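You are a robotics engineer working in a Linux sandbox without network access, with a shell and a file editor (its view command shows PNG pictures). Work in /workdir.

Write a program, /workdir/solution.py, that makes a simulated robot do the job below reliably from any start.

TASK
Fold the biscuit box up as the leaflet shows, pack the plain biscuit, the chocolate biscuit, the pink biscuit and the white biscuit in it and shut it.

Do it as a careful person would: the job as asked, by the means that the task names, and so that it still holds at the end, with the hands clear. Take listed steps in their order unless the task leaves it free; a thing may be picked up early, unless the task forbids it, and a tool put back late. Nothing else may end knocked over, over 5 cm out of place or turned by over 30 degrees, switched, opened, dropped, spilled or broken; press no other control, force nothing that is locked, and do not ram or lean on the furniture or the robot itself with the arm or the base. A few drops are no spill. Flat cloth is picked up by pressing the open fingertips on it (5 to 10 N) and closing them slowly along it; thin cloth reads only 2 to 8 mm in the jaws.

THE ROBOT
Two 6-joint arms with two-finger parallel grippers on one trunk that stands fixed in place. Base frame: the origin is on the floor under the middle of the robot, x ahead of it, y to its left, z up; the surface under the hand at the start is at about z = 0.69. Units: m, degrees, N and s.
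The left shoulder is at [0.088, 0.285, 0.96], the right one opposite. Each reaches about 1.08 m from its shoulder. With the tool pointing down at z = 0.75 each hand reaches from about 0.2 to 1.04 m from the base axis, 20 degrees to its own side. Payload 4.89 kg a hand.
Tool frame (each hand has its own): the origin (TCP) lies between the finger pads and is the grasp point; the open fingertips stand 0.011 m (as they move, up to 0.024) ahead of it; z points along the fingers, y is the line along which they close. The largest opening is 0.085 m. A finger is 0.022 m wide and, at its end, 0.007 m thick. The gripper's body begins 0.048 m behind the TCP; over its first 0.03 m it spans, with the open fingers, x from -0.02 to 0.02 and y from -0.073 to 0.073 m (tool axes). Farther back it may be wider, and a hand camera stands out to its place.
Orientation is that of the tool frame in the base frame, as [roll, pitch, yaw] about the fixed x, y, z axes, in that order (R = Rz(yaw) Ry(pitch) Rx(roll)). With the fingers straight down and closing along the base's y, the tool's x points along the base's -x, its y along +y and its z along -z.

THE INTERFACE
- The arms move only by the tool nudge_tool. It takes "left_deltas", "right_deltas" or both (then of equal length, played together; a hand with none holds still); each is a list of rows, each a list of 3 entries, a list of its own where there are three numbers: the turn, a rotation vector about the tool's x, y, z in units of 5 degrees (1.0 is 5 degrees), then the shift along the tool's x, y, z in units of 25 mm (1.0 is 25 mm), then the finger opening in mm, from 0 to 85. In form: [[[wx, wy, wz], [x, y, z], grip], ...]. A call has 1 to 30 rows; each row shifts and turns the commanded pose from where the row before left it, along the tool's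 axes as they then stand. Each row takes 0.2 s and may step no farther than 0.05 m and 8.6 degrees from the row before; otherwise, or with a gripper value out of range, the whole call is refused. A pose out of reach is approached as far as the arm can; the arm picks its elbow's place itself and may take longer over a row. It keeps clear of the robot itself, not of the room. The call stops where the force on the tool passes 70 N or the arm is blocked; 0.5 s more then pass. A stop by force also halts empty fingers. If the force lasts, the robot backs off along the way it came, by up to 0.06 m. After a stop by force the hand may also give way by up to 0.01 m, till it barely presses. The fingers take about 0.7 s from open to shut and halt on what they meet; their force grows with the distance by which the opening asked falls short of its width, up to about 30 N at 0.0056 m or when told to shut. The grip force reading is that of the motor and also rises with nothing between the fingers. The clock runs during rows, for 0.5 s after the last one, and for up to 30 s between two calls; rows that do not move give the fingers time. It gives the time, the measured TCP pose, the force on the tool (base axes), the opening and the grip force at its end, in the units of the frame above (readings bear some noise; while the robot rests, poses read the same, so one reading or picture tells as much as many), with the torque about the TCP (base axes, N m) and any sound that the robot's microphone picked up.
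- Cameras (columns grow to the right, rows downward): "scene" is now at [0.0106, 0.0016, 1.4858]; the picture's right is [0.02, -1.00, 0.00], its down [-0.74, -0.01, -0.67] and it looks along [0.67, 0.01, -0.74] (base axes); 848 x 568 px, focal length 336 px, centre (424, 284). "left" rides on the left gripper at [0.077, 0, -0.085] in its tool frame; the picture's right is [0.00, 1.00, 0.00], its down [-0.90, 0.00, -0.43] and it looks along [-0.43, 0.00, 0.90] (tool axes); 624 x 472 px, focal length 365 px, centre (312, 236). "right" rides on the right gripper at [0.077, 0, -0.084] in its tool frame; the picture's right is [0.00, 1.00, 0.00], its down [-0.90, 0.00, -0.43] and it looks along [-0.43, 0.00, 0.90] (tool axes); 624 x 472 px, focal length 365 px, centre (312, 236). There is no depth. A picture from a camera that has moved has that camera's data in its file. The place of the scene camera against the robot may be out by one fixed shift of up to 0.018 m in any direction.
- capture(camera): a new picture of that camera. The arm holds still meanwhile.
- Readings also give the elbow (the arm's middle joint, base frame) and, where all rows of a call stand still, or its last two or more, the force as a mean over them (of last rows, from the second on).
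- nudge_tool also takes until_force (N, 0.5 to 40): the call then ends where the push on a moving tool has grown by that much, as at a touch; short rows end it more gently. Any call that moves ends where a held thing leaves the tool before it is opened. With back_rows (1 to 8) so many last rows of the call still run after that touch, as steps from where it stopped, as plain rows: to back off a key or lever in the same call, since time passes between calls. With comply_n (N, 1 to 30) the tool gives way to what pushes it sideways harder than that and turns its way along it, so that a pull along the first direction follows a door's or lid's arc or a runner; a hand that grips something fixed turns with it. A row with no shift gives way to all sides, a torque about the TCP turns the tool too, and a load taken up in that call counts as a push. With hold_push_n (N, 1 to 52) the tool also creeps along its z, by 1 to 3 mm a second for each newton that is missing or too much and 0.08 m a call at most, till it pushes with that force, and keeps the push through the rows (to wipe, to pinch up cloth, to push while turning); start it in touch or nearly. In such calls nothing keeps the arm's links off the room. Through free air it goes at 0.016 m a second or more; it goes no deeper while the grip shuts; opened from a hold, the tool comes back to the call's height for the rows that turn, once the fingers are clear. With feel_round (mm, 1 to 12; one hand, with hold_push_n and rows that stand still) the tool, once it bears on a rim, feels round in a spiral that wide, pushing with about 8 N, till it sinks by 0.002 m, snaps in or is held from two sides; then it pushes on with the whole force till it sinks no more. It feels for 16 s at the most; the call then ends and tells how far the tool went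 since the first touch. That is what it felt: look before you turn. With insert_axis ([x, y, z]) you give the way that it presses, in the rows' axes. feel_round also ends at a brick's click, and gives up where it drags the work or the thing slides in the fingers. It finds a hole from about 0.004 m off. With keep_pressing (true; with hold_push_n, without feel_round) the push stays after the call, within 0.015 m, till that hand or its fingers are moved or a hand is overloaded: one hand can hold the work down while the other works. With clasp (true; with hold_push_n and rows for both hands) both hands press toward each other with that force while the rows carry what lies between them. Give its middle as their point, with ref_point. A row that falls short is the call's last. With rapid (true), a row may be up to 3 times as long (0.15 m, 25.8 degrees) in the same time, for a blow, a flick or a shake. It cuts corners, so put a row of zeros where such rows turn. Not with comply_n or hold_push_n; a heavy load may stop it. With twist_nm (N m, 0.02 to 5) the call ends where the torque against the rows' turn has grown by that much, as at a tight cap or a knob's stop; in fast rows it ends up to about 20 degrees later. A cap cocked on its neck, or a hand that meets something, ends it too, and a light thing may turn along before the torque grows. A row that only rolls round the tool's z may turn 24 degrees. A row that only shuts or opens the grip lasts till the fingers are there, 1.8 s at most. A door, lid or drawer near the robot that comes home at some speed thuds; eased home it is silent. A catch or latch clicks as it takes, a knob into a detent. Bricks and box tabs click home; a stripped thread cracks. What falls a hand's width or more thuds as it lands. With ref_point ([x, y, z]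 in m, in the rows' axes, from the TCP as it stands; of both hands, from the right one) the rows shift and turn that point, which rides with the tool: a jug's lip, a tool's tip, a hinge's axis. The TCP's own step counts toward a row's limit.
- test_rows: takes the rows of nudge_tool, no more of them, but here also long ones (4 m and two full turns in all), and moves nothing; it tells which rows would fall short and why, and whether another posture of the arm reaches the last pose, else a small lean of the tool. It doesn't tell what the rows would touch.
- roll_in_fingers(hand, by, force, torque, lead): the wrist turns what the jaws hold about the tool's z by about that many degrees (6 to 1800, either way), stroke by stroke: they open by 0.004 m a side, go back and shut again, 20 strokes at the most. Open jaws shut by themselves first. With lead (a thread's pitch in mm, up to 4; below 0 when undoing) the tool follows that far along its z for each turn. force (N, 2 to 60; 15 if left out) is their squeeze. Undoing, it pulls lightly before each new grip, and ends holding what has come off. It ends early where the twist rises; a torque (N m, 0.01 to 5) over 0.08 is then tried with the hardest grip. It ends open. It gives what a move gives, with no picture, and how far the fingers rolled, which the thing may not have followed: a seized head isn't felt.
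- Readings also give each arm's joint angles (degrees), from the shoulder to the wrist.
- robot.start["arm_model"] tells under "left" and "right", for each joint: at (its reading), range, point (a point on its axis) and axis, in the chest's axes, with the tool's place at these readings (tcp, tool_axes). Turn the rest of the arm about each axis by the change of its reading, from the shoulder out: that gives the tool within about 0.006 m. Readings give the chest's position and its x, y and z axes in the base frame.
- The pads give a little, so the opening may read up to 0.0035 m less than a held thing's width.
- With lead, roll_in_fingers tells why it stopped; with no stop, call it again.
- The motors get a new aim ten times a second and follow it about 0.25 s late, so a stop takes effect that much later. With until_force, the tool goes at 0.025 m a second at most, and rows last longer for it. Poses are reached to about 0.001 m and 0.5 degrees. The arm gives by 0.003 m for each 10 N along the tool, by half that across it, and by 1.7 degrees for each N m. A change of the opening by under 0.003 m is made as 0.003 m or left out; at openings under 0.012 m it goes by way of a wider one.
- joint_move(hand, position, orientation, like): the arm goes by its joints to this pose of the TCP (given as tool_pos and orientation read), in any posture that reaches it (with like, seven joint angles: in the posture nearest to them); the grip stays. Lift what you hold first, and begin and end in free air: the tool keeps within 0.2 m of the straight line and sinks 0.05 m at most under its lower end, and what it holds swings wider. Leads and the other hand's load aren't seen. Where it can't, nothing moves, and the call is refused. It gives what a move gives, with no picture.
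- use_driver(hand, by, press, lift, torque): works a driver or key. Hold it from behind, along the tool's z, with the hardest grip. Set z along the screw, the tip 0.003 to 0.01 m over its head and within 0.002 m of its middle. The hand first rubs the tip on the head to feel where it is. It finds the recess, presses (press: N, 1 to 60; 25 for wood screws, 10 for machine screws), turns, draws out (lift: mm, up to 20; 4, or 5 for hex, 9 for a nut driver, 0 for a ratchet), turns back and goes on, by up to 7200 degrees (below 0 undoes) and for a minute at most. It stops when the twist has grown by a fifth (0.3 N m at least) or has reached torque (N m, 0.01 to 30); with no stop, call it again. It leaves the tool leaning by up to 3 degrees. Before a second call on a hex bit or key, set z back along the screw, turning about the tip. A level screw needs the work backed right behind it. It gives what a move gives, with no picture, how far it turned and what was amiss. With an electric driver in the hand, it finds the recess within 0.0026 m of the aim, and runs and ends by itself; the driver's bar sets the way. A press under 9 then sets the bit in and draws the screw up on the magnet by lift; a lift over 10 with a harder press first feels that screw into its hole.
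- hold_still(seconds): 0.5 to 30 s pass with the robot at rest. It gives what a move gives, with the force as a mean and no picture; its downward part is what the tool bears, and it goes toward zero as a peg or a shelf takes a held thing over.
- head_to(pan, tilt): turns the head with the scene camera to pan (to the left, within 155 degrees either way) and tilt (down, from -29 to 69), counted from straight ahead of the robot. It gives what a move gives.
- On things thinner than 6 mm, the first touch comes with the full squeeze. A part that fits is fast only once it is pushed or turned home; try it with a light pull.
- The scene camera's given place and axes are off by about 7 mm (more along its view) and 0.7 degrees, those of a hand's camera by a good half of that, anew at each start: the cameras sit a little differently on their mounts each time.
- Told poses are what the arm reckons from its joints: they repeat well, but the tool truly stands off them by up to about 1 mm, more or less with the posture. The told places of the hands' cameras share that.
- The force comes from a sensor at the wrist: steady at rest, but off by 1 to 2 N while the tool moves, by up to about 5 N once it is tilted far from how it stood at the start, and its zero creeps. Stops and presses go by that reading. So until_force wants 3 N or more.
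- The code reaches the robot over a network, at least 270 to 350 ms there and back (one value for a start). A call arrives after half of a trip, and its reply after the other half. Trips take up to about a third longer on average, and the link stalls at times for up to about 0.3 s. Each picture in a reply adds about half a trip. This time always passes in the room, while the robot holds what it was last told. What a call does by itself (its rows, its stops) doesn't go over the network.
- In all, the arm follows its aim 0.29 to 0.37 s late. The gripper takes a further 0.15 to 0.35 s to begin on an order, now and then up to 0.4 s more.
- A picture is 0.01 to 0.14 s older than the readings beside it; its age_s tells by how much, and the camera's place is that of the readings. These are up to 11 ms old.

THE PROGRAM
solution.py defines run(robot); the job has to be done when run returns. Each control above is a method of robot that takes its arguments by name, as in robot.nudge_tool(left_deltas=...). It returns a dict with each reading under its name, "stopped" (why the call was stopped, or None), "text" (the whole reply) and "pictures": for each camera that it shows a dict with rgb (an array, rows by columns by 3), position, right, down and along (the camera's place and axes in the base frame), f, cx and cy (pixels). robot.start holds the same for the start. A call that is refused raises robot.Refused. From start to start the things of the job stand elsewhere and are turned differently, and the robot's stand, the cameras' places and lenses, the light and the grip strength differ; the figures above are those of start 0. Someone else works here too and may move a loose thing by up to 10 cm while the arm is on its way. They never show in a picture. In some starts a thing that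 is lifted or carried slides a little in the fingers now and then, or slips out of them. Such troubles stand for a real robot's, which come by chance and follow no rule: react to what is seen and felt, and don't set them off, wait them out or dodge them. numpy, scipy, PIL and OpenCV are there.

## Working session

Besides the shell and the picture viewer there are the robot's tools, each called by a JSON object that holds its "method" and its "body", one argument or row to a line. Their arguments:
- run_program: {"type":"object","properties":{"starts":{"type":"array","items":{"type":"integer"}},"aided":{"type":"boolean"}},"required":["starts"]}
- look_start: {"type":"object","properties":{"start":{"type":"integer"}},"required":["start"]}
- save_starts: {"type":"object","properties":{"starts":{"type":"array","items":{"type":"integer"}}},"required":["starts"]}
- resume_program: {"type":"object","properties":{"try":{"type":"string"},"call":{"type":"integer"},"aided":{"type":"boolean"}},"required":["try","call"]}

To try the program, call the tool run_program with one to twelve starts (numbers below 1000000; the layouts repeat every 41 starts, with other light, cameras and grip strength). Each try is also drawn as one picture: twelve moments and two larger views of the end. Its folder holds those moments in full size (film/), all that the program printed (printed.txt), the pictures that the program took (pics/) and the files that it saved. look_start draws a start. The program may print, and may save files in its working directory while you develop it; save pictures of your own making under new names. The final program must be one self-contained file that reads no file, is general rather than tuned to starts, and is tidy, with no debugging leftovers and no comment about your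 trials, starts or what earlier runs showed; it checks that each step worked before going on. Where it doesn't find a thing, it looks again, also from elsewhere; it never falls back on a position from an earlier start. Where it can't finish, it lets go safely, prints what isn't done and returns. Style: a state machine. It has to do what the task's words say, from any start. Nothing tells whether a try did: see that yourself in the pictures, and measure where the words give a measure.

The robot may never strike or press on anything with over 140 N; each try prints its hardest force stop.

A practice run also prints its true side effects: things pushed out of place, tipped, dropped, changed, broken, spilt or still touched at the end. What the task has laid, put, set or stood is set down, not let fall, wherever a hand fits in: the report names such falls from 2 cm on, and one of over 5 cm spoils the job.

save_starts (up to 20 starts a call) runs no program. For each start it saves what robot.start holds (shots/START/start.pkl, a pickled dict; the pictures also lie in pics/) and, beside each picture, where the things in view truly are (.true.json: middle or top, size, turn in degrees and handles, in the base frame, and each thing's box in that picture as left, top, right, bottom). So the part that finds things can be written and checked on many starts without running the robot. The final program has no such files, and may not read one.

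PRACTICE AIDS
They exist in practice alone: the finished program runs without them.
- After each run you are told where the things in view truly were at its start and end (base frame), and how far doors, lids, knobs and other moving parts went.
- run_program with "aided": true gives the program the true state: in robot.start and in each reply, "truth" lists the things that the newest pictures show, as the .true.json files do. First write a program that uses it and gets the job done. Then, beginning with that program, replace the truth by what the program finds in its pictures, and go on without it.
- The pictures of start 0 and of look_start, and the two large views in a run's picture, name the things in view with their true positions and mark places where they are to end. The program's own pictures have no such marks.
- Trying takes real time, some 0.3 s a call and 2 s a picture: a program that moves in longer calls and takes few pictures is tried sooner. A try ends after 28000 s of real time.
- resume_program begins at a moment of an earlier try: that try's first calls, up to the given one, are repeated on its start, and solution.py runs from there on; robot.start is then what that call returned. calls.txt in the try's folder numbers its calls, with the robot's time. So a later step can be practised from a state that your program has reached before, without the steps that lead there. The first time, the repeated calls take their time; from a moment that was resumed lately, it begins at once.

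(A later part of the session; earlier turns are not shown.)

View /workdir/w/a.png

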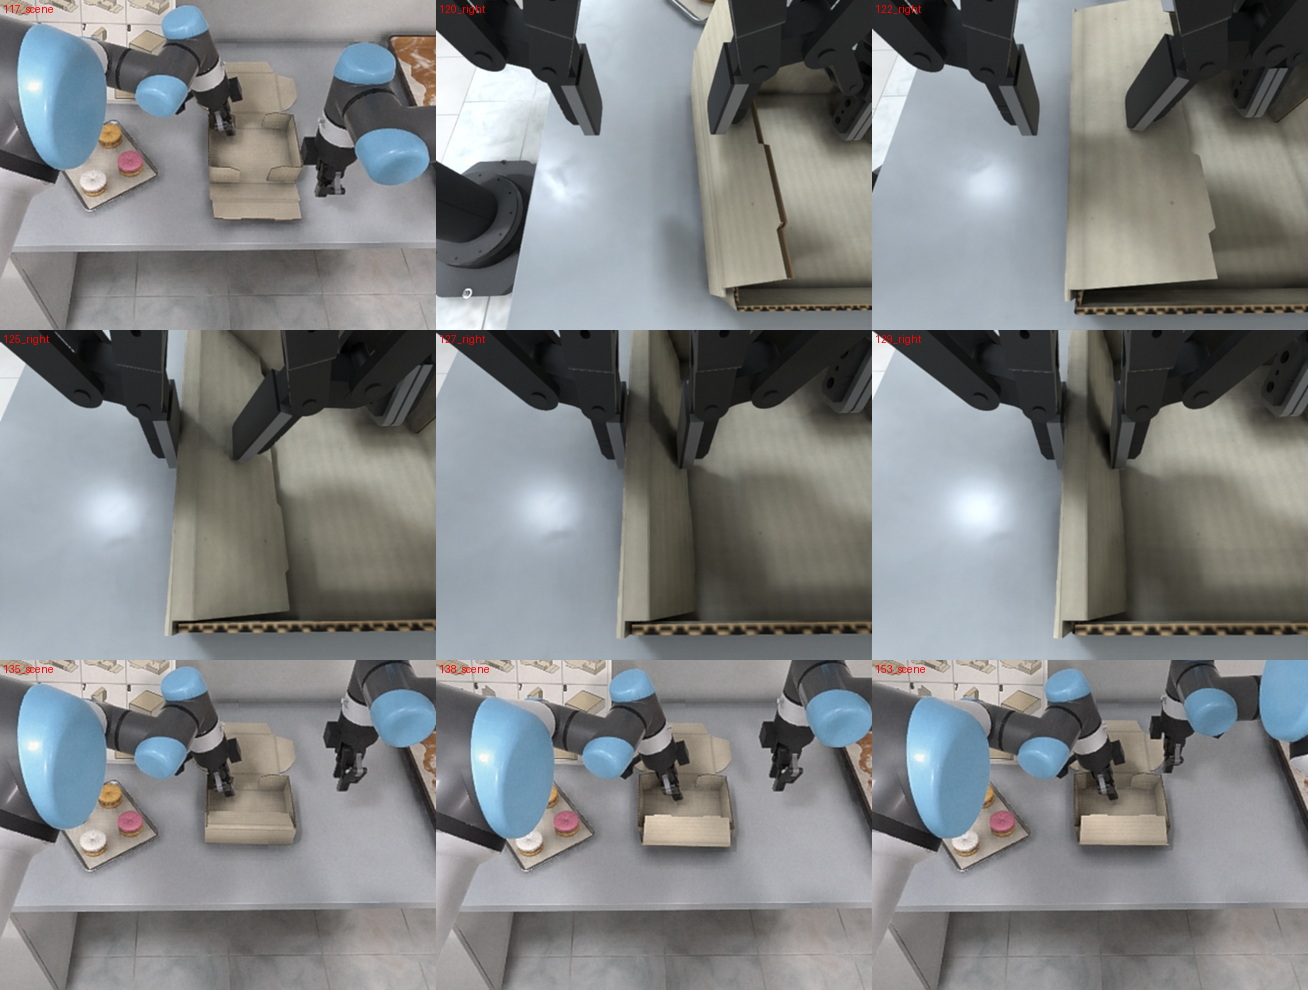

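```bash
cd /workdir && ls && cat lib0.py && cat steps.py && cat solution.py && cat tools.py && cat v.sh
```

```text
__pycache__
lib0.py
pics
runs
shots
solution.py
start0
steps.py
tools.py
v.sh
w
import numpy as np, json
from scipy.spatial.transform import Rotation as Rot
from PIL import Image
np.set_printoptions(suppress=True,linewidth=200)
DOWN=np.diag([-1.,1.,-1.])
HANDS=('left','right')
_log=open('log.txt','w')
def log(*a): print(*a,file=_log,flush=True)
def rot(axis,deg):
    a=np.array({'x':[1,0,0],'y':[0,1,0],'z':[0,0,1]}[axis] if isinstance(axis,str) else axis,float)
    return Rot.from_rotvec(a/np.linalg.norm(a)*np.radians(deg)).as_matrix()
def ori(yaw,lean=0,roll=0):
    "yaw: heading of tool -x; lean>0: tip ahead of wrist along the heading; roll>0: tip to the left of the wrist"
    return rot('z',yaw)@rot('y',-lean)@rot('x',roll)@DOWN
SHORT={'right side':'RS','left side':'LS','right front ear':'RF','left front ear':'LF','right back ear':'RB','left back ear':'LB','front wall':'FW','wall top':'WT','inner wall':'IW','back wall':'BW','lid':'LID','lid flap':'FL','right lid wing':'RW','left lid wing':'LW'}
def ahead(w): return (24-57*(0.995-np.sqrt(1-(-0.1+w/114)**2)))/1000
class Bot:
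    """Works in the box frame, mm; positions are of the shut fingertips' end (24 mm ahead of TCP)."""
    def __init__(s,robot):
        s.r=robot; s.last=robot.start; s.n=0; s.holder=None
        s.grip={h:float(np.clip(round(s.last[h+'_width']*1000),0,85)) for h in HANDS}
        s.cmd={}; s.sync(); s.truth={}; s.upd(s.last); s.o=np.array([0,0,.69]); s.Rb=np.eye(3)
    def upd(s,r):
        s.truth={t['name']:t for t in r.get('truth',[])} or s.truth
    def frame(s):
        t=s.truth['biscuit box']; s.o=np.array(t['centre']); s.o[2]=0.69; s.Rb=rot('z',t['yaw']+90)
    def meas(s,h):
        return np.array(s.last[h+'_tool_pos'],float),Rot.from_euler('xyz',s.last[h+'_orientation'],degrees=True).as_matrix()
    def sync(s,*hs):
        for h in hs or HANDS: s.cmd[h]=s.meas(h)
    def tobox(s,p,R,w): return s.Rb.T@(p+R[:,2]*ahead(w)-s.o)*1000,s.Rb.T@R
    def tip(s,h): return s.tobox(*s.cmd[h],s.grip[h])
    def tipm(s,h): return s.tobox(*s.meas(h),s.grip[h])
    def F(s,h): return s.Rb.T@np.array(s.last[h+'_wrist_force'])
    def angles(s): return ' '.join(f"{SHORT[n[12:]]}={t['now']:.0f}" for n,t in s.truth.items() if 'now' in t and abs(t['now'])>0.5)
    def boxpose(s):
        t=s.truth.get('biscuit box')
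        if not t: return ''
        d=s.Rb.T@(np.array(t['centre'])-s.o)*1000
        return f"box({d[0]:.0f},{d[1]:.0f},{d[2]:.0f},y{t['yaw']+90-np.degrees(np.arctan2(s.Rb[1,0],s.Rb[0,0])):.0f},t{t['tilt']})"
    def show(s,tag,hs=HANDS):
        f=lambda v,k:'('+','.join(f'{x:.{k}f}' for x in v)+')'
        snd=[l for l in s.last['text'].split('\n') if not l.startswith(('left','right','chest','head','t:','stopped'))]
        log(f'#{s.n}',tag,*[f"{h[0].upper()}{f(s.tipm(h)[0],1)} F{f(s.F(h),1)} w{s.last[h+'_width']*1000:.0f}" for h in hs if h!=s.holder or tag=='press'],s.angles(),s.boxpose(),(s.last['stopped'] or '')[:90],*snd)
    def path(s,tag='',step=40,turn=7,left=None,right=None,**kw):
        """waypoints: (tip, R or None, grip or None)"""
        W={h:w for h,w in(('left',left),('right',right)) if w}
        cur={h:s.tip(h)+(s.grip[h],) for h in W}; seq={h:[] for h in W}
        for i in range(max(len(w) for w in W.values())):
            tg={}; n=1
            for h,w in W.items():
                x=(tuple(w[i])+(None,None))[:3] if i<len(w) else (None,None,None)
                tg[h]=tuple(c if v is None else v for v,c in zip(x,cur[h])); tg[h]=(np.array(tg[h][0],float),)+tg[h][1:]
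                ang=np.degrees(Rot.from_matrix(cur[h][1].T@tg[h][1]).magnitude())
                n=max(n,int(np.ceil(np.linalg.norm(tg[h][0]-cur[h][0])/step-1e-6)),int(np.ceil(ang/turn-1e-6)))
            for h in W:
                p0,R0,g0=cur[h]; p1,R1,g=tg[h]; rv=Rot.from_matrix(R0.T@R1).as_rotvec()
                for k in range(1,n+1):
                    R=s.Rb@R0@Rot.from_rotvec(rv*k/n).as_matrix()
                    seq[h].append((s.o+s.Rb@(p0+(p1-p0)*k/n)/1000-R[:,2]*ahead(g0+(g-g0)*k/n),R,g0+(g-g0)*k/n))
                cur[h]=tg[h]
        N=len(next(iter(seq.values())))
        for h in HANDS:
            if h not in W and h!=s.holder: s.sync(h)
        if s.holder in W: s.holder=None
        for i in range(0,N,30):
            args={}
            for h in W:
                p,R=s.cmd[h]; rows=[]
                for p1,R1,g in seq[h][i:i+30]:
                    rows.append([list(np.degrees(Rot.from_matrix(R.T@R1).as_rotvec())/5),list(R.T@(p1-p)/0.025),float(g)]); p,R=p1,R1
                args[h+'_deltas']=rows; s.cmd[h]=(p,R); s.grip[h]=g
            s.last=s.r.nudge_tool(**args,**kw); s.n+=1; s.upd(s.last)
            if s.last['stopped'] or 'hold_push_n' in kw or 'comply_n' in kw: s.sync(*W)
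            if s.last['stopped']: break
        for h in W:
            e=np.linalg.norm(s.meas(h)[0]-s.cmd[h][0])*1000
            if e>6: log('  OFF',h,round(e,1),[l for l in s.last['text'].split('\n') if not l.startswith(('left_','right_','chest','head','t:'))])
        if tag is not None: s.show(tag)
        return s.last['stopped']
    def go(s,h,p,R=None,g=None,tag='',**kw): return s.path(tag,**{h:[(p,R,g)]},**kw)
    def by(s,h,d,R=None,g=None,**kw): return s.go(h,s.tip(h)[0]+np.array(d,float),R,g,**kw)
    def wait(s,t,tag=None):
        s.last=s.r.hold_still(seconds=t); s.n+=1; s.upd(s.last)
        if tag: s.show(tag)
    def dwell(s,h,t,tag='dwell'):
        s.path(tag,**{h:[(s.tip(h)[0],)]*int(t/0.2)})
    def snap(s,*cams):
        for c in cams:
            r=s.r.capture(camera=c); s.n+=1; s.upd(r)
        return r['pictures'][c]
    def press(s,h,n,rows=6,tag='press',**kw):
        ax=s.cmd[h][1].T@[0,0,-1.]
        s.last=s.r.nudge_tool(**{h+'_deltas':[[[0,0,0],[0,0,0],s.grip[h]]]*rows},hold_push_n=n,keep_pressing=True,insert_axis=list(ax),**kw); s.n+=1; s.upd(s.last)
        s.holder=h; s.sync(h); p,R=s.cmd[h]; s.cmd[h]=(p+R@ax*n*0.0004,R); s.show(tag)
def unit(deg): return np.array([np.cos(np.radians(deg)),np.sin(np.radians(deg))])
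from lib0 import *
HAND={1:'left',-1:'right'}
def V(*a): return np.array(a,float)
def hold(b,s,u=0,v=10,lean=20,force=35):
    h=HAND[s]; R=ori(-90*s,lean); p=b.tip(h)[0]
    b.path(None,**{h:[((p[0],p[1],max(p[2],90)),),((u,s*v,90),R,0),((u,s*v,10),)]})
    b.press(h,force)
def release(b,s,v=150):
    h=HAND[s]; p=b.tip(h)[0]
    b.path(None,**{h:[((p[0],p[1],90),),((0,s*v,100),)]})
def grab_edge(b,h,edge,out,R,force=15,reach=11,z=None):
    "edge: xy of the point of the card's edge; out: outward heading. Leaves the tip pressing on it."
    o=np.r_[unit(out),0]; E=np.r_[edge,0]; p=b.tip(h)[0]; st=E+o*(reach+8)
    if z is None:
        b.path(None,**{h:[(st+[0,0,max(p[2],20)],R),(st+[0,0,5],)]})
        b.by(h,(0,0,-10),until_force=3,step=2,tag=None); z=b.tip(h)[0][2]
    else: b.path(None,**{h:[(st+[0,0,p[2]],R),(st+[0,0,z+4],),(st+[0,0,z+1],),(st+[0,0,z],)]})
    f0=b.F(h)@o
    b.by(h,-o*11+[0,0,-.3],step=3,tag='edge')
    for k in range(6):
        f=b.F(h)@o-f0
        if f>force-2: break
        b.by(h,-o*min(5,(force-f)/2.6),step=2,tag='edge')
    return z
def side(b,s,peak=141):
    h=HAND[s]; R=ori(-90*s); L=51.2
    b.go(h,(0,s*157,90),R,0,tag=None)
    z=grab_edge(b,h,(0,s*137.7),90*s,R)
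    p=b.tip(h)[0]
    b.path('lift1',step=9,**{h:[(p+V(0,-s*L*(1-unit(t)[0]),L*unit(t)[1]),) for t in np.arange(4,29,4)]})
    grab_edge(b,h,(0,s*137),90*s,R,force=10,z=z+0.5)
    p=b.tip(h)[0]; pts=[]
    for t in np.arange(15,90,5):
        c,n=unit(t); pts.append((V(0,s*(86.5+L*c+1.5*n+11-4*np.clip((60-t)/30,0,1)),1.5+L*n-10),))
    for t in list(np.arange(90,peak,5))+[peak]:
        c,n=unit(t); pts.append((V(0,s*(86.5+43*c+1.5*n+11),1.5+43*n-1.5*c),))
    b.path('fold',step=9,**{h:pts})
    b.dwell(h,10)
    b.path('back',step=9,**{h:pts[:-12:-2]+[((0,s*125,40),),((0,s*125,70),)]})
def ear(b,s,e,peak=147,z=30):
    h=HAND[s]; R=ori(0); w=40; v0=89.5
    P=lambda a,c,z:V(e*(73.2+a),s*(v0-c),z)   # c of the gripper's middle
    def at(phi,r=36):
        c,n=unit(phi); a=r*c+1.5*n; k=r*n-1.5*c
        return a+11,(k-7 if phi<=90 else k)-w/2
    b.path(None,**{h:[(P(40,-50,75),R,w),(P(40,-50,z),)]})
    pts=[(P(*at(t),z),) for t in np.arange(0,91,10)]
    b.path('ear90',step=8,**{h:pts})
    c,n=unit(peak); a=36*c+1.5*n+11; k=36*n-1.5*c; w1=k+2
    b.path('ear',step=8,**{h:[(P(5,w/2-4,z),),(P(a,w/2-4,z),),(P(a,k-w1/2,z),None,w1)]})
    b.dwell(h,10); b.snap(h)
    b.path('back',step=8,**{h:[(P(a,w/2-4,z),None,w),(P(25,w/2-4,z),),(P(25,w/2-4,75),)]})
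def pry(b,e,top=40,force=12,r=42,v=-87.5,parts=4):
    "raise front (e=-1) or back wall (e=1) by friction on its right edge"
    h='right'; R=ori(90); u=e*(76.5+r)
    b.go(h,(u,v-35,70),R,0,tag=None)
    grab_edge(b,h,(u,v),-90,R,force=force)
    p=b.tip(h)[0]
    for ts in np.array_split(np.arange(5,top+1,5),parts):
        b.path('pry',step=9,**{h:[(p+V(-e*r*(1-unit(t)[0]),0,r*unit(t)[1]),) for t in ts]})
    b.dwell(h,2)
    b.by(h,(0,-25,0),tag='off')
def front(b):
    h='right'; R=ori(90); w=55; L=105.5
    P=lambda ub,z,w:V(ub-7-w/2,0,z)  # ub: back of the leading finger
    b.path('front0',**{h:[((-150,-125,50),R,w),(P(-200,50,w),),(P(-200,12,w),)]})
    b.path('front90',step=12,**{h:[(P(-76.5-L*unit(t)[0]-1.5,1.5+L*unit(t)[1]-15,w),) for t in np.arange(15,91,5)]})
    b.snap(h)
    pts=[]
    for t in np.arange(95,181,7.5):
        c,n=unit(t); k=(t-90)/90
        pts.append((P(-76.5+6.7*k-38*c-1.5*n,52.5+38*n-1.5*c,w),))
    b.path('front180',step=12,**{h:pts}); b.snap(h)
    for ts in ((190,200,210,220),(230,240,250),(260,270)):
        pts=[]
        for t in ts:
            c,n=unit(t); ui=-69.8-38*c-1.5*n; z=52.5+38*n-1.5*c; uo=-78-max(0,(210-t)*0.3)
            pts.append((V((ui+uo)/2,0,z),None,ui-uo))
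        b.path(f'front{t}',step=4,**{h:pts}); b.snap(h)
    b.dwell(h,2)
    b.by(h,(0,0,0),None,30,tag='open'); b.by(h,(0,0,70))
import sys; sys.path.insert(0,'/workdir')
from steps import *
def run(robot):
    b=Bot(robot); b.frame()
    hold(b,1,u=-40); b.snap('scene'); b.frame()
    pry(b,-1,top=40,force=12,r=90,v=-81.5)
    hold(b,1,u=50,v=40,force=20); b.snap('scene'); b.frame()
    front(b)
    b.go('right',(0,-170,100)); b.snap('scene')
    hold(b,1,u=45); b.snap('scene'); b.frame()
    pry(b,1,top=40,force=20,r=44,v=-87)
    b.snap('scene')
import numpy as np, json, cv2, glob, os
from PIL import Image, ImageDraw
def load(path):
    d=json.load(open(path+'.json'))
    for k in('position','right','down','along'): d[k]=np.array(d[k])
    d['rgb']=np.array(Image.open(path+'.png').convert('RGB')); return d
def proj(c,P):
    d=np.asarray(P)-c['position']; z=d@c['along']
    return np.stack([c['cx']+c['f']*(d@c['right'])/z,c['cy']+c['f']*(d@c['down'])/z],-1)
def ortho(c,o,yaw,ur,vr,z,res):
    u=np.arange(ur[1],ur[0],-res); v=np.arange(vr[1],vr[0],-res)
    U,V=np.meshgrid(u,v,indexing='ij'); a=np.radians(yaw)
    P=np.stack([o[0]+U*np.cos(a)-V*np.sin(a),o[1]+U*np.sin(a)+V*np.cos(a),np.full_like(U,z)],-1)
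    q=(proj(c,P)-0.5).astype(np.float32)
    return cv2.remap(c['rgb'],q[...,0],q[...,1],cv2.INTER_CUBIC)
def mont(ims,out,sc=1.0,cols=3,labels=None):
    ims=[Image.fromarray(i) if isinstance(i,np.ndarray) else i for i in ims]
    w,h=int(max(i.width for i in ims)*sc),int(max(i.height for i in ims)*sc)
    cols=min(cols,len(ims))
    M=Image.new('RGB',(cols*w,((len(ims)+cols-1)//cols)*h))
    for i,im in enumerate(ims):
        im=im.resize((int(im.width*sc),int(im.height*sc)),Image.LANCZOS)
        if labels: ImageDraw.Draw(im).text((3,3),labels[i],fill=(255,0,0))
        M.paste(im,((i%cols)*w,(i//cols)*h))
    M.save(out)
def lastrun(): return sorted(glob.glob('/workdir/runs/*'),key=os.path.getmtime)[-1]
#!/bin/bash
# v.sh [scale] [cols] [first] : log of the last run and a montage of its pictures
cd /workdir; R=$(ls -td runs/* | head -1); cat $R/log.txt | cut -c1-260
python3 -c "
from tools import *
r='$R'; fs=sorted(glob.glob(r+'/pics/*.png'))[${3:-3}:]
def op(f):
    im=Image.open(f).convert('RGB')
    return im.crop((250,140,650,443)).resize((624,472),Image.LANCZOS) if 'scene' in f else im.rotate(180)
if fs: mont([op(f) for f in fs],'w/a.png',${1:-0.7},${2:-3},[os.path.basename(f)[:-4] for f in fs])"
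```

View /workdir/start0/pics/000_scene.png

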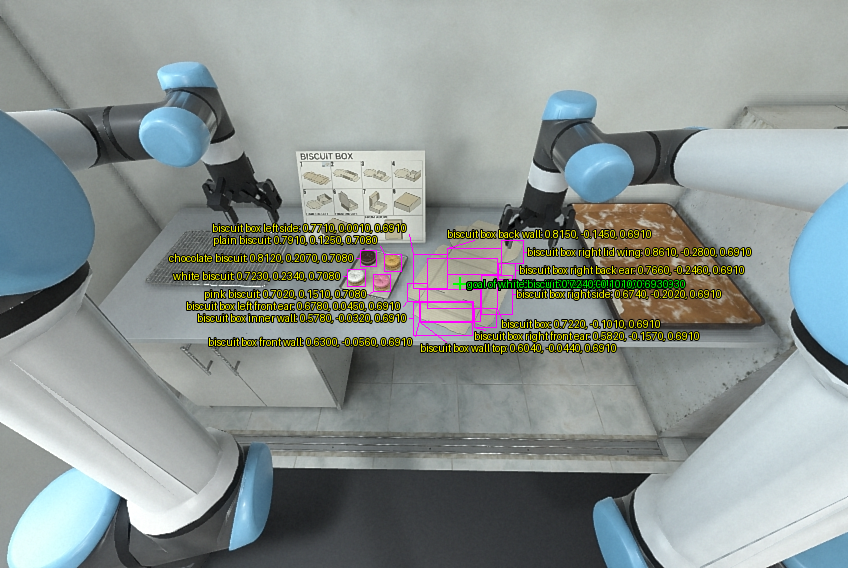

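```bash
cd /workdir && ./v.sh 0.7 3 0; ls runs; cat runs/015_start3/calls.txt | tail -50; cat shots/3/pics/000_scene.true.json | head -c 5000
```

```text
#2 press L(-41.4,11.2,6.0) F(-5.2,3.9,33.9) w0 R(-1.3,-168.4,99.5) F(0.3,0.4,0.1) w40 LF=86 LS=82 RF=88 RS=82 LB=90 RB=88 box(0,0,1,y0,t0) 
#7 edge R(-166.6,-92.3,0.1) F(1.8,-9.2,2.4) w0 LF=86 LS=82 RF=88 RS=82 LB=90 RB=88 box(0,0,1,y0,t0) 
#8 edge R(-166.8,-91.4,-0.1) F(0.5,-9.0,2.9) w0 LF=86 LS=82 RF=88 RS=82 LB=90 RB=88 box(0,0,1,y-1,t0) 
#9 edge R(-166.8,-91.0,0.0) F(-1.7,-11.0,3.2) w0 LF=86 LS=82 RF=88 RS=82 LB=90 RB=88 box(1,0,1,y-1,t0) 
#10 pry R(-165.9,-89.9,13.9) F(-1.0,-9.1,-1.4) w0 LF=86 FW=8 LS=82 RF=88 WT=1 RS=82 LB=90 RB=88 box(1,0,1,y-1,t0) 
#11 pry R(-161.6,-89.9,29.2) F(-0.8,-8.7,-2.1) w0 LF=86 FW=17 LS=82 RF=88 WT=4 IW=3 RS=82 LB=90 RB=88 box(1,0,1,y-1,t0) 
#12 pry R(-155.3,-89.8,43.7) F(-1.6,-9.3,-2.0) w0 LF=86 FW=27 LS=82 WT=5 RF=88 IW=3 RS=82 LB=90 RB=88 box(1,0,1,y-1,t0) 
#13 pry R(-146.5,-89.9,56.3) F(-1.0,-8.8,-0.3) w0 LF=86 FW=37 WT=5 LS=82 RF=88 IW=3 RS=82 LB=90 RB=88 box(1,0,1,y-1,t0) 
#14 dwell R(-146.4,-89.7,56.5) F(-1.4,-8.3,-0.6) w0 LF=86 FW=37 WT=5 LS=82 RF=88 IW=3 RS=82 LB=90 RB=88 box(1,0,1,y-1,t0) 
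#15 off R(-145.4,-111.5,57.3) F(0.3,0.5,-0.2) w0 LF=86 FW=14 LS=82 RF=88 WT=1 RS=82 IW=1 LB=90 RB=88 box(1,0,1,y-1,t0) 
#17 press L(51.6,37.7,13.7) F(1.1,-7.2,18.9) w0 R(-145.3,-111.8,56.9) F(0.5,0.6,-0.5) w0 LB=88 LS=86 RF=88 RB=88 LF=86 IW=1 WT=1 FW=14 RS=82 box(1,0,2,y-1,t0) 
#19 front0 R(-234.9,-0.4,12.5) F(0.4,0.4,0.2) w55 LB=88 LS=92 IW=1 WT=1 RB=88 LF=86 FW=14 RS=82 RF=88 box(-0,5,2,y0,t0) 
#20 front90 R(-112.5,-0.1,91.5) F(-1.1,-0.4,0.0) w55 LB=88 IW=7 WT=8 LS=92 FW=86 RF=89 RB=88 LF=90 RS=82 box(2,6,2,y0,t0) 
#22 front180 R(-65.1,-0.1,57.4) F(1.0,0.4,5.4) w57 WT=66 IW=13 LB=88 FW=90 LS=92 RF=97 LF=90 RB=88 RS=84 box(2,6,1,y0,t0) 
#24 front220 R(-58.1,0.1,32.3) F(-0.5,0.1,7.5) w41 WT=98 IW=30 LB=88 FW=90 RF=92 LS=92 LF=90 RB=88 RS=90 box(2,6,1,y0,t0) 
#26 front250 R(-64.6,-0.2,18.8) F(2.7,0.7,0.0) w24 WT=98 IW=58 FW=90 LB=88 RF=90 LF=90 LS=92 RB=88 RS=90 box(2,6,1,y0,t0) stopped in row 6 (right hand): the held thing left the tool; the commanded pose is now the
#28 front270 R(-68.8,0.6,18.5) F(11.8,2.8,5.1) w21 WT=95 IW=65 FW=89 LB=87 RF=90 LF=90 LS=92 RB=88 RS=90 box(-1,6,1,y0,t0) 
#30 dwell R(-69.8,0.6,18.6) F(9.6,2.2,5.8) w21 WT=94 IW=67 FW=89 LB=86 RF=90 LF=90 LS=92 RB=88 RS=90 box(-2,6,1,y0,t0) 
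#31 open R(-73.1,-0.1,14.9) F(2.6,0.9,2.9) w31 FW=89 IW=69 WT=92 LB=86 RF=90 LF=90 LS=92 RB=88 RS=89 box(-2,6,1,y0,t0) 
#32  R(-73.4,-0.2,84.6) F(0.3,0.4,-0.5) w30 LB=85 WT=76 IW=39 LS=92 BW=2 FW=86 RF=89 LF=90 RB=88 RS=87 box(-3,8,3,y-1,t1) 
#33  R(-0.4,-169.8,99.7) F(0.6,0.3,-0.3) w30 LB=84 LS=92 BW=1 RB=88 IW=39 LF=90 RS=87 WT=73 FW=86 RF=89 box(-3,8,3,y-1,t1) 
#36 press L(43.1,12.4,6.1) F(-8.5,3.4,35.1) w0 R(-0.7,-169.6,100.0) F(0.6,0.0,0.1) w30 LB=82 RB=88 LS=82 RS=82 LF=88 IW=38 FW=52 RF=88 WT=56 box(-3,8,1,y-1,t0) 
#41 edge R(120.8,-98.2,0.4) F(-0.5,-7.1,2.3) w0 LB=82 RB=88 LS=82 RS=82 LF=88 IW=38 FW=52 RF=88 box(1,-1,1,y0,t0) 
  OFF right 6.2 ["right joints allow a turn about the tool's z of: [250.0, -90.0]"]
#42 edge R(122.1,-96.6,0.4) F(2.4,-15.8,2.6) w0 LB=82 RB=88 LS=82 RS=82 LF=88 IW=38 FW=52 RF=88 box(1,0,1,y0,t0) 
  OFF right 7.4 ["right joints allow a turn about the tool's z of: [250.0, -90.0]"]
#43 edge R(122.4,-96.3,0.4) F(5.1,-17.1,1.3) w0 LB=82 RB=88 LS=82 RS=82 LF=88 IW=38 FW=52 RF=88 box(1,0,1,y0,t0) 
  OFF right 7.6 ["right joints allow a turn about the tool's z of: [250.0, -90.0]"]
#44 edge R(122.9,-95.3,0.4) F(5.9,-18.4,0.9) w0 LB=82 RB=88 LS=82 RS=82 LF=88 IW=38 FW=52 RF=88 box(2,1,1,y1,t0) 
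  OFF right 7.4 ["right joints allow a turn about the tool's z of: [250.0, -90.0]"]
#45 pry R(122.4,-94.8,5.7) F(6.1,-16.4,-2.8) w0 LB=82 RB=88 BW=7 LS=82 RS=82 LF=88 IW=38 FW=52 RF=88 box(2,1,1,y1,t0) 
  OFF right 7.0 ["right joints allow a turn about the tool's z of: [250.0, -90.0]"]
#46 pry R(120.5,-94.2,12.5) F(7.5,-16.8,-4.1) w0 RB=88 LB=82 BW=16 LS=82 RS=82 LF=88 IW=38 FW=52 RF=88 box(2,1,1,y1,t0) 
#47 pry R(114.8,-86.9,22.1) F(0.3,0.2,0.0) w0 RB=88 LB=82 BW=2 LS=82 RS=82 LF=88 IW=38 FW=52 RF=88 box(2,1,1,y1,t0) 
#48 pry R(110.5,-87.1,27.5) F(0.9,0.7,-0.3) w0 RB=88 LB=82 BW=2 LS=82 RS=82 LF=88 IW=38 FW=52 RF=88 box(2,1,1,y1,t0) 
#49 dwell R(110.6,-87.1,27.7) F(0.6,1.0,-0.2) w0 RB=88 LB=82 BW=2 LS=82 RS=82 LF=88 IW=38 FW=52 RF=88 box(2,0,1,y1,t0) 
#50 off R(110.4,-112.3,28.6) F(0.7,0.9,0.0) w0 LB=82 BW=2 RB=88 LS=82 RS=82 LF=88 IW=38 FW=52 RF=88 box(2,0,1,y1,t0) 
003_start0
004_start3
005_start3
006_start3
007_start3
008_start3
009_start3
010_start3
011_start3
012_start3
012_start4
012_start8
013_start3
014_start3
015_start3
70 222.9 s nudge_tool
71 223.3 s capture
72 227.9 s nudge_tool
73 229.5 s nudge_tool
74 231.5 s nudge_tool
75 233.4 s nudge_tool
76 234.7 s nudge_tool
77 235.9 s nudge_tool
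78 237.4 s nudge_tool
79 238.9 s nudge_tool
80 240.5 s nudge_tool
81 242.0 s nudge_tool
82 245.1 s nudge_tool
83 246.3 s nudge_tool
84 249.0 s nudge_tool
85 251.3 s nudge_tool
86 251.7 s capture
87 254.1 s nudge_tool
88 258.6 s nudge_tool
89 259.0 s capture
90 262.7 s nudge_tool
91 263.1 s capture
92 266.8 s nudge_tool
93 267.2 s capture
94 270.2 s nudge_tool
95 270.6 s capture
96 273.2 s nudge_tool
97 273.5 s capture
98 276.8 s nudge_tool
99 279.7 s nudge_tool
100 281.2 s nudge_tool
101 283.2 s nudge_tool
102 283.6 s capture
103 286.3 s nudge_tool
104 288.5 s nudge_tool
105 288.9 s capture
106 291.0 s nudge_tool
107 292.6 s nudge_tool
108 294.5 s nudge_tool
109 296.4 s nudge_tool
110 298.0 s nudge_tool
111 299.3 s nudge_tool
112 300.5 s nudge_tool
113 302.0 s nudge_tool
114 303.4 s nudge_tool
115 304.9 s nudge_tool
116 306.4 s nudge_tool
117 309.4 s nudge_tool
118 310.7 s nudge_tool
119 311.1 s capture
{"time_s": 0.0, "things": [{"name": "biscuit box", "centre": [0.664, -0.13, 0.691], "size": [0.173, 0.153, 0.003], "yaw": -90.0, "tilt": 0, "foot_top_z": [0.69, 0.693], "box": [440, 259, 521, 310]}, {"name": "plain biscuit", "centre": [0.713, 0.172, 0.708], "size": [0.052, 0.052, 0.028], "yaw": 33.0, "tilt": 0, "foot_top_z": [0.694, 0.722], "box": [339, 254, 362, 277]}, {"name": "biscuit box inside", "top": [0.666, -0.13, 0.693], "size": [0.146, 0.116], "yaw": -90.0}, {"name": "chocolate biscuit", "centre": [0.664, 0.242, 0.708], "size": [0.052, 0.052, 0.028], "yaw": 83.0, "tilt": 0, "foot_top_z": [0.694, 0.722], "box": [306, 269, 331, 293]}, {"name": "pink biscuit", "centre": [0.635, 0.121, 0.708], "size": [0.052, 0.052, 0.028], "yaw": 133.0, "tilt": 0, "foot_top_z": [0.694, 0.722], "box": [357, 278, 382, 303]}, {"name": "white biscuit", "centre": [0.586, 0.191, 0.708],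 "size": [0.052, 0.052, 0.028], "yaw": -177.0, "tilt": 0, "foot_top_z": [0.694, 0.722], "box": [323, 295, 349, 321]}, {"name": "biscuit tray", "centre": [0.65, 0.182, 0.694], "size": [0.17, 0.2, 0.008], "yaw": 123.0, "tilt": 0, "foot_top_z": [0.69, 0.698], "box": [295, 250, 396, 334]}, {"name": "box leaflet", "centre": [0.93, 0.237, 0.823], "size": [0.42, 0.193, 0.265], "yaw": -93.0, "tilt": 0, "foot_top_z": [0.69, 0.955], "box": [234, 107, 415, 237]}, {"name": "biscuit box right side", "centre": [0.664, -0.242, 0.691], "moves": "turns", "axis": [-1.0, 0.0, 0.0], "pivot": [0.664, -0.217, 0.691], "now": -0.0, "shut_open": [90.0, 0.0], "box": [512, 260, 544, 309]}, {"name": "biscuit box right front ear", "centre": [0.562, -0.242, 0.691], "handles": [[0.539, -0.238, 0.691]], "moves": "turns", "axis": [0.0, 1.0, 0.0], "pivot": [0.591, -0.243, 0.691], "now": -0.0, "shut_open": [90.0, 0.0], "box": [522, 308, 546, 332]}, {"name": "biscuit box front wall", "centre": [0.562, -0.13, 0.691], "moves": "turns", "axis": [0.0, 1.0, 0.0], "pivot": [0.588, -0.13, 0.691], "now": -0.0, "shut_open": [90.0, 0.0], "box": [442, 310, 525, 330]}, {"name": "biscuit box wall top", "centre": [0.533, -0.13, 0.691], "moves": "turns", "axis": [0.0, 1.0, 0.0], "pivot": [0.537, -0.13, 0.691], "now": -0.0, "shut_open": [90.0, 0.0], "box": [445, 329, 524, 332]}, {"name": "biscuit box inner wall", "centre": [0.505, -0.13, 0.691], "handles": [[0.488, -0.13, 0.691]], "moves": "turns", "axis": [0.0, 1.0, 0.0], "pivot": [0.53, -0.13, 0.691], "now": -0.0, "shut_open": [90.0, 0.0], "box": [445, 331, 526, 354]}, {"name": "biscuit box right back ear", "centre": [0.766, -0.242, 0.691], "handles": [[0.788, -0.238, 0.691]], "moves": "turns", "axis": [0.0, -1.0, 0.0], "pivot": [0.737, -0.243, 0.691], "now": 0.0, "shut_open":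 [90.0, 0.0], "box": [510, 243, 532, 260]}, {"name": "biscuit box back wall", "centre": [0.767, -0.13, 0.691], "moves": "turns", "axis": [0.0, -1.0, 0.0], "pivot": [0.741, -0.13, 0.691], "now": -0.0, "shut_open": [90.0, 0.0], "box": [440, 245, 511, 260]}, {"name": "biscuit box left side", "centre": [0.664, -0.018, 0.691], "moves": "turns", "axis": [1.0, 0.0, 0.0], "pivot": [0.664, -0.044, 0.691], "now": -0.0, "shut_open": [90.0, 0.0], "box": [420, 261, 443, 310]}]}
```

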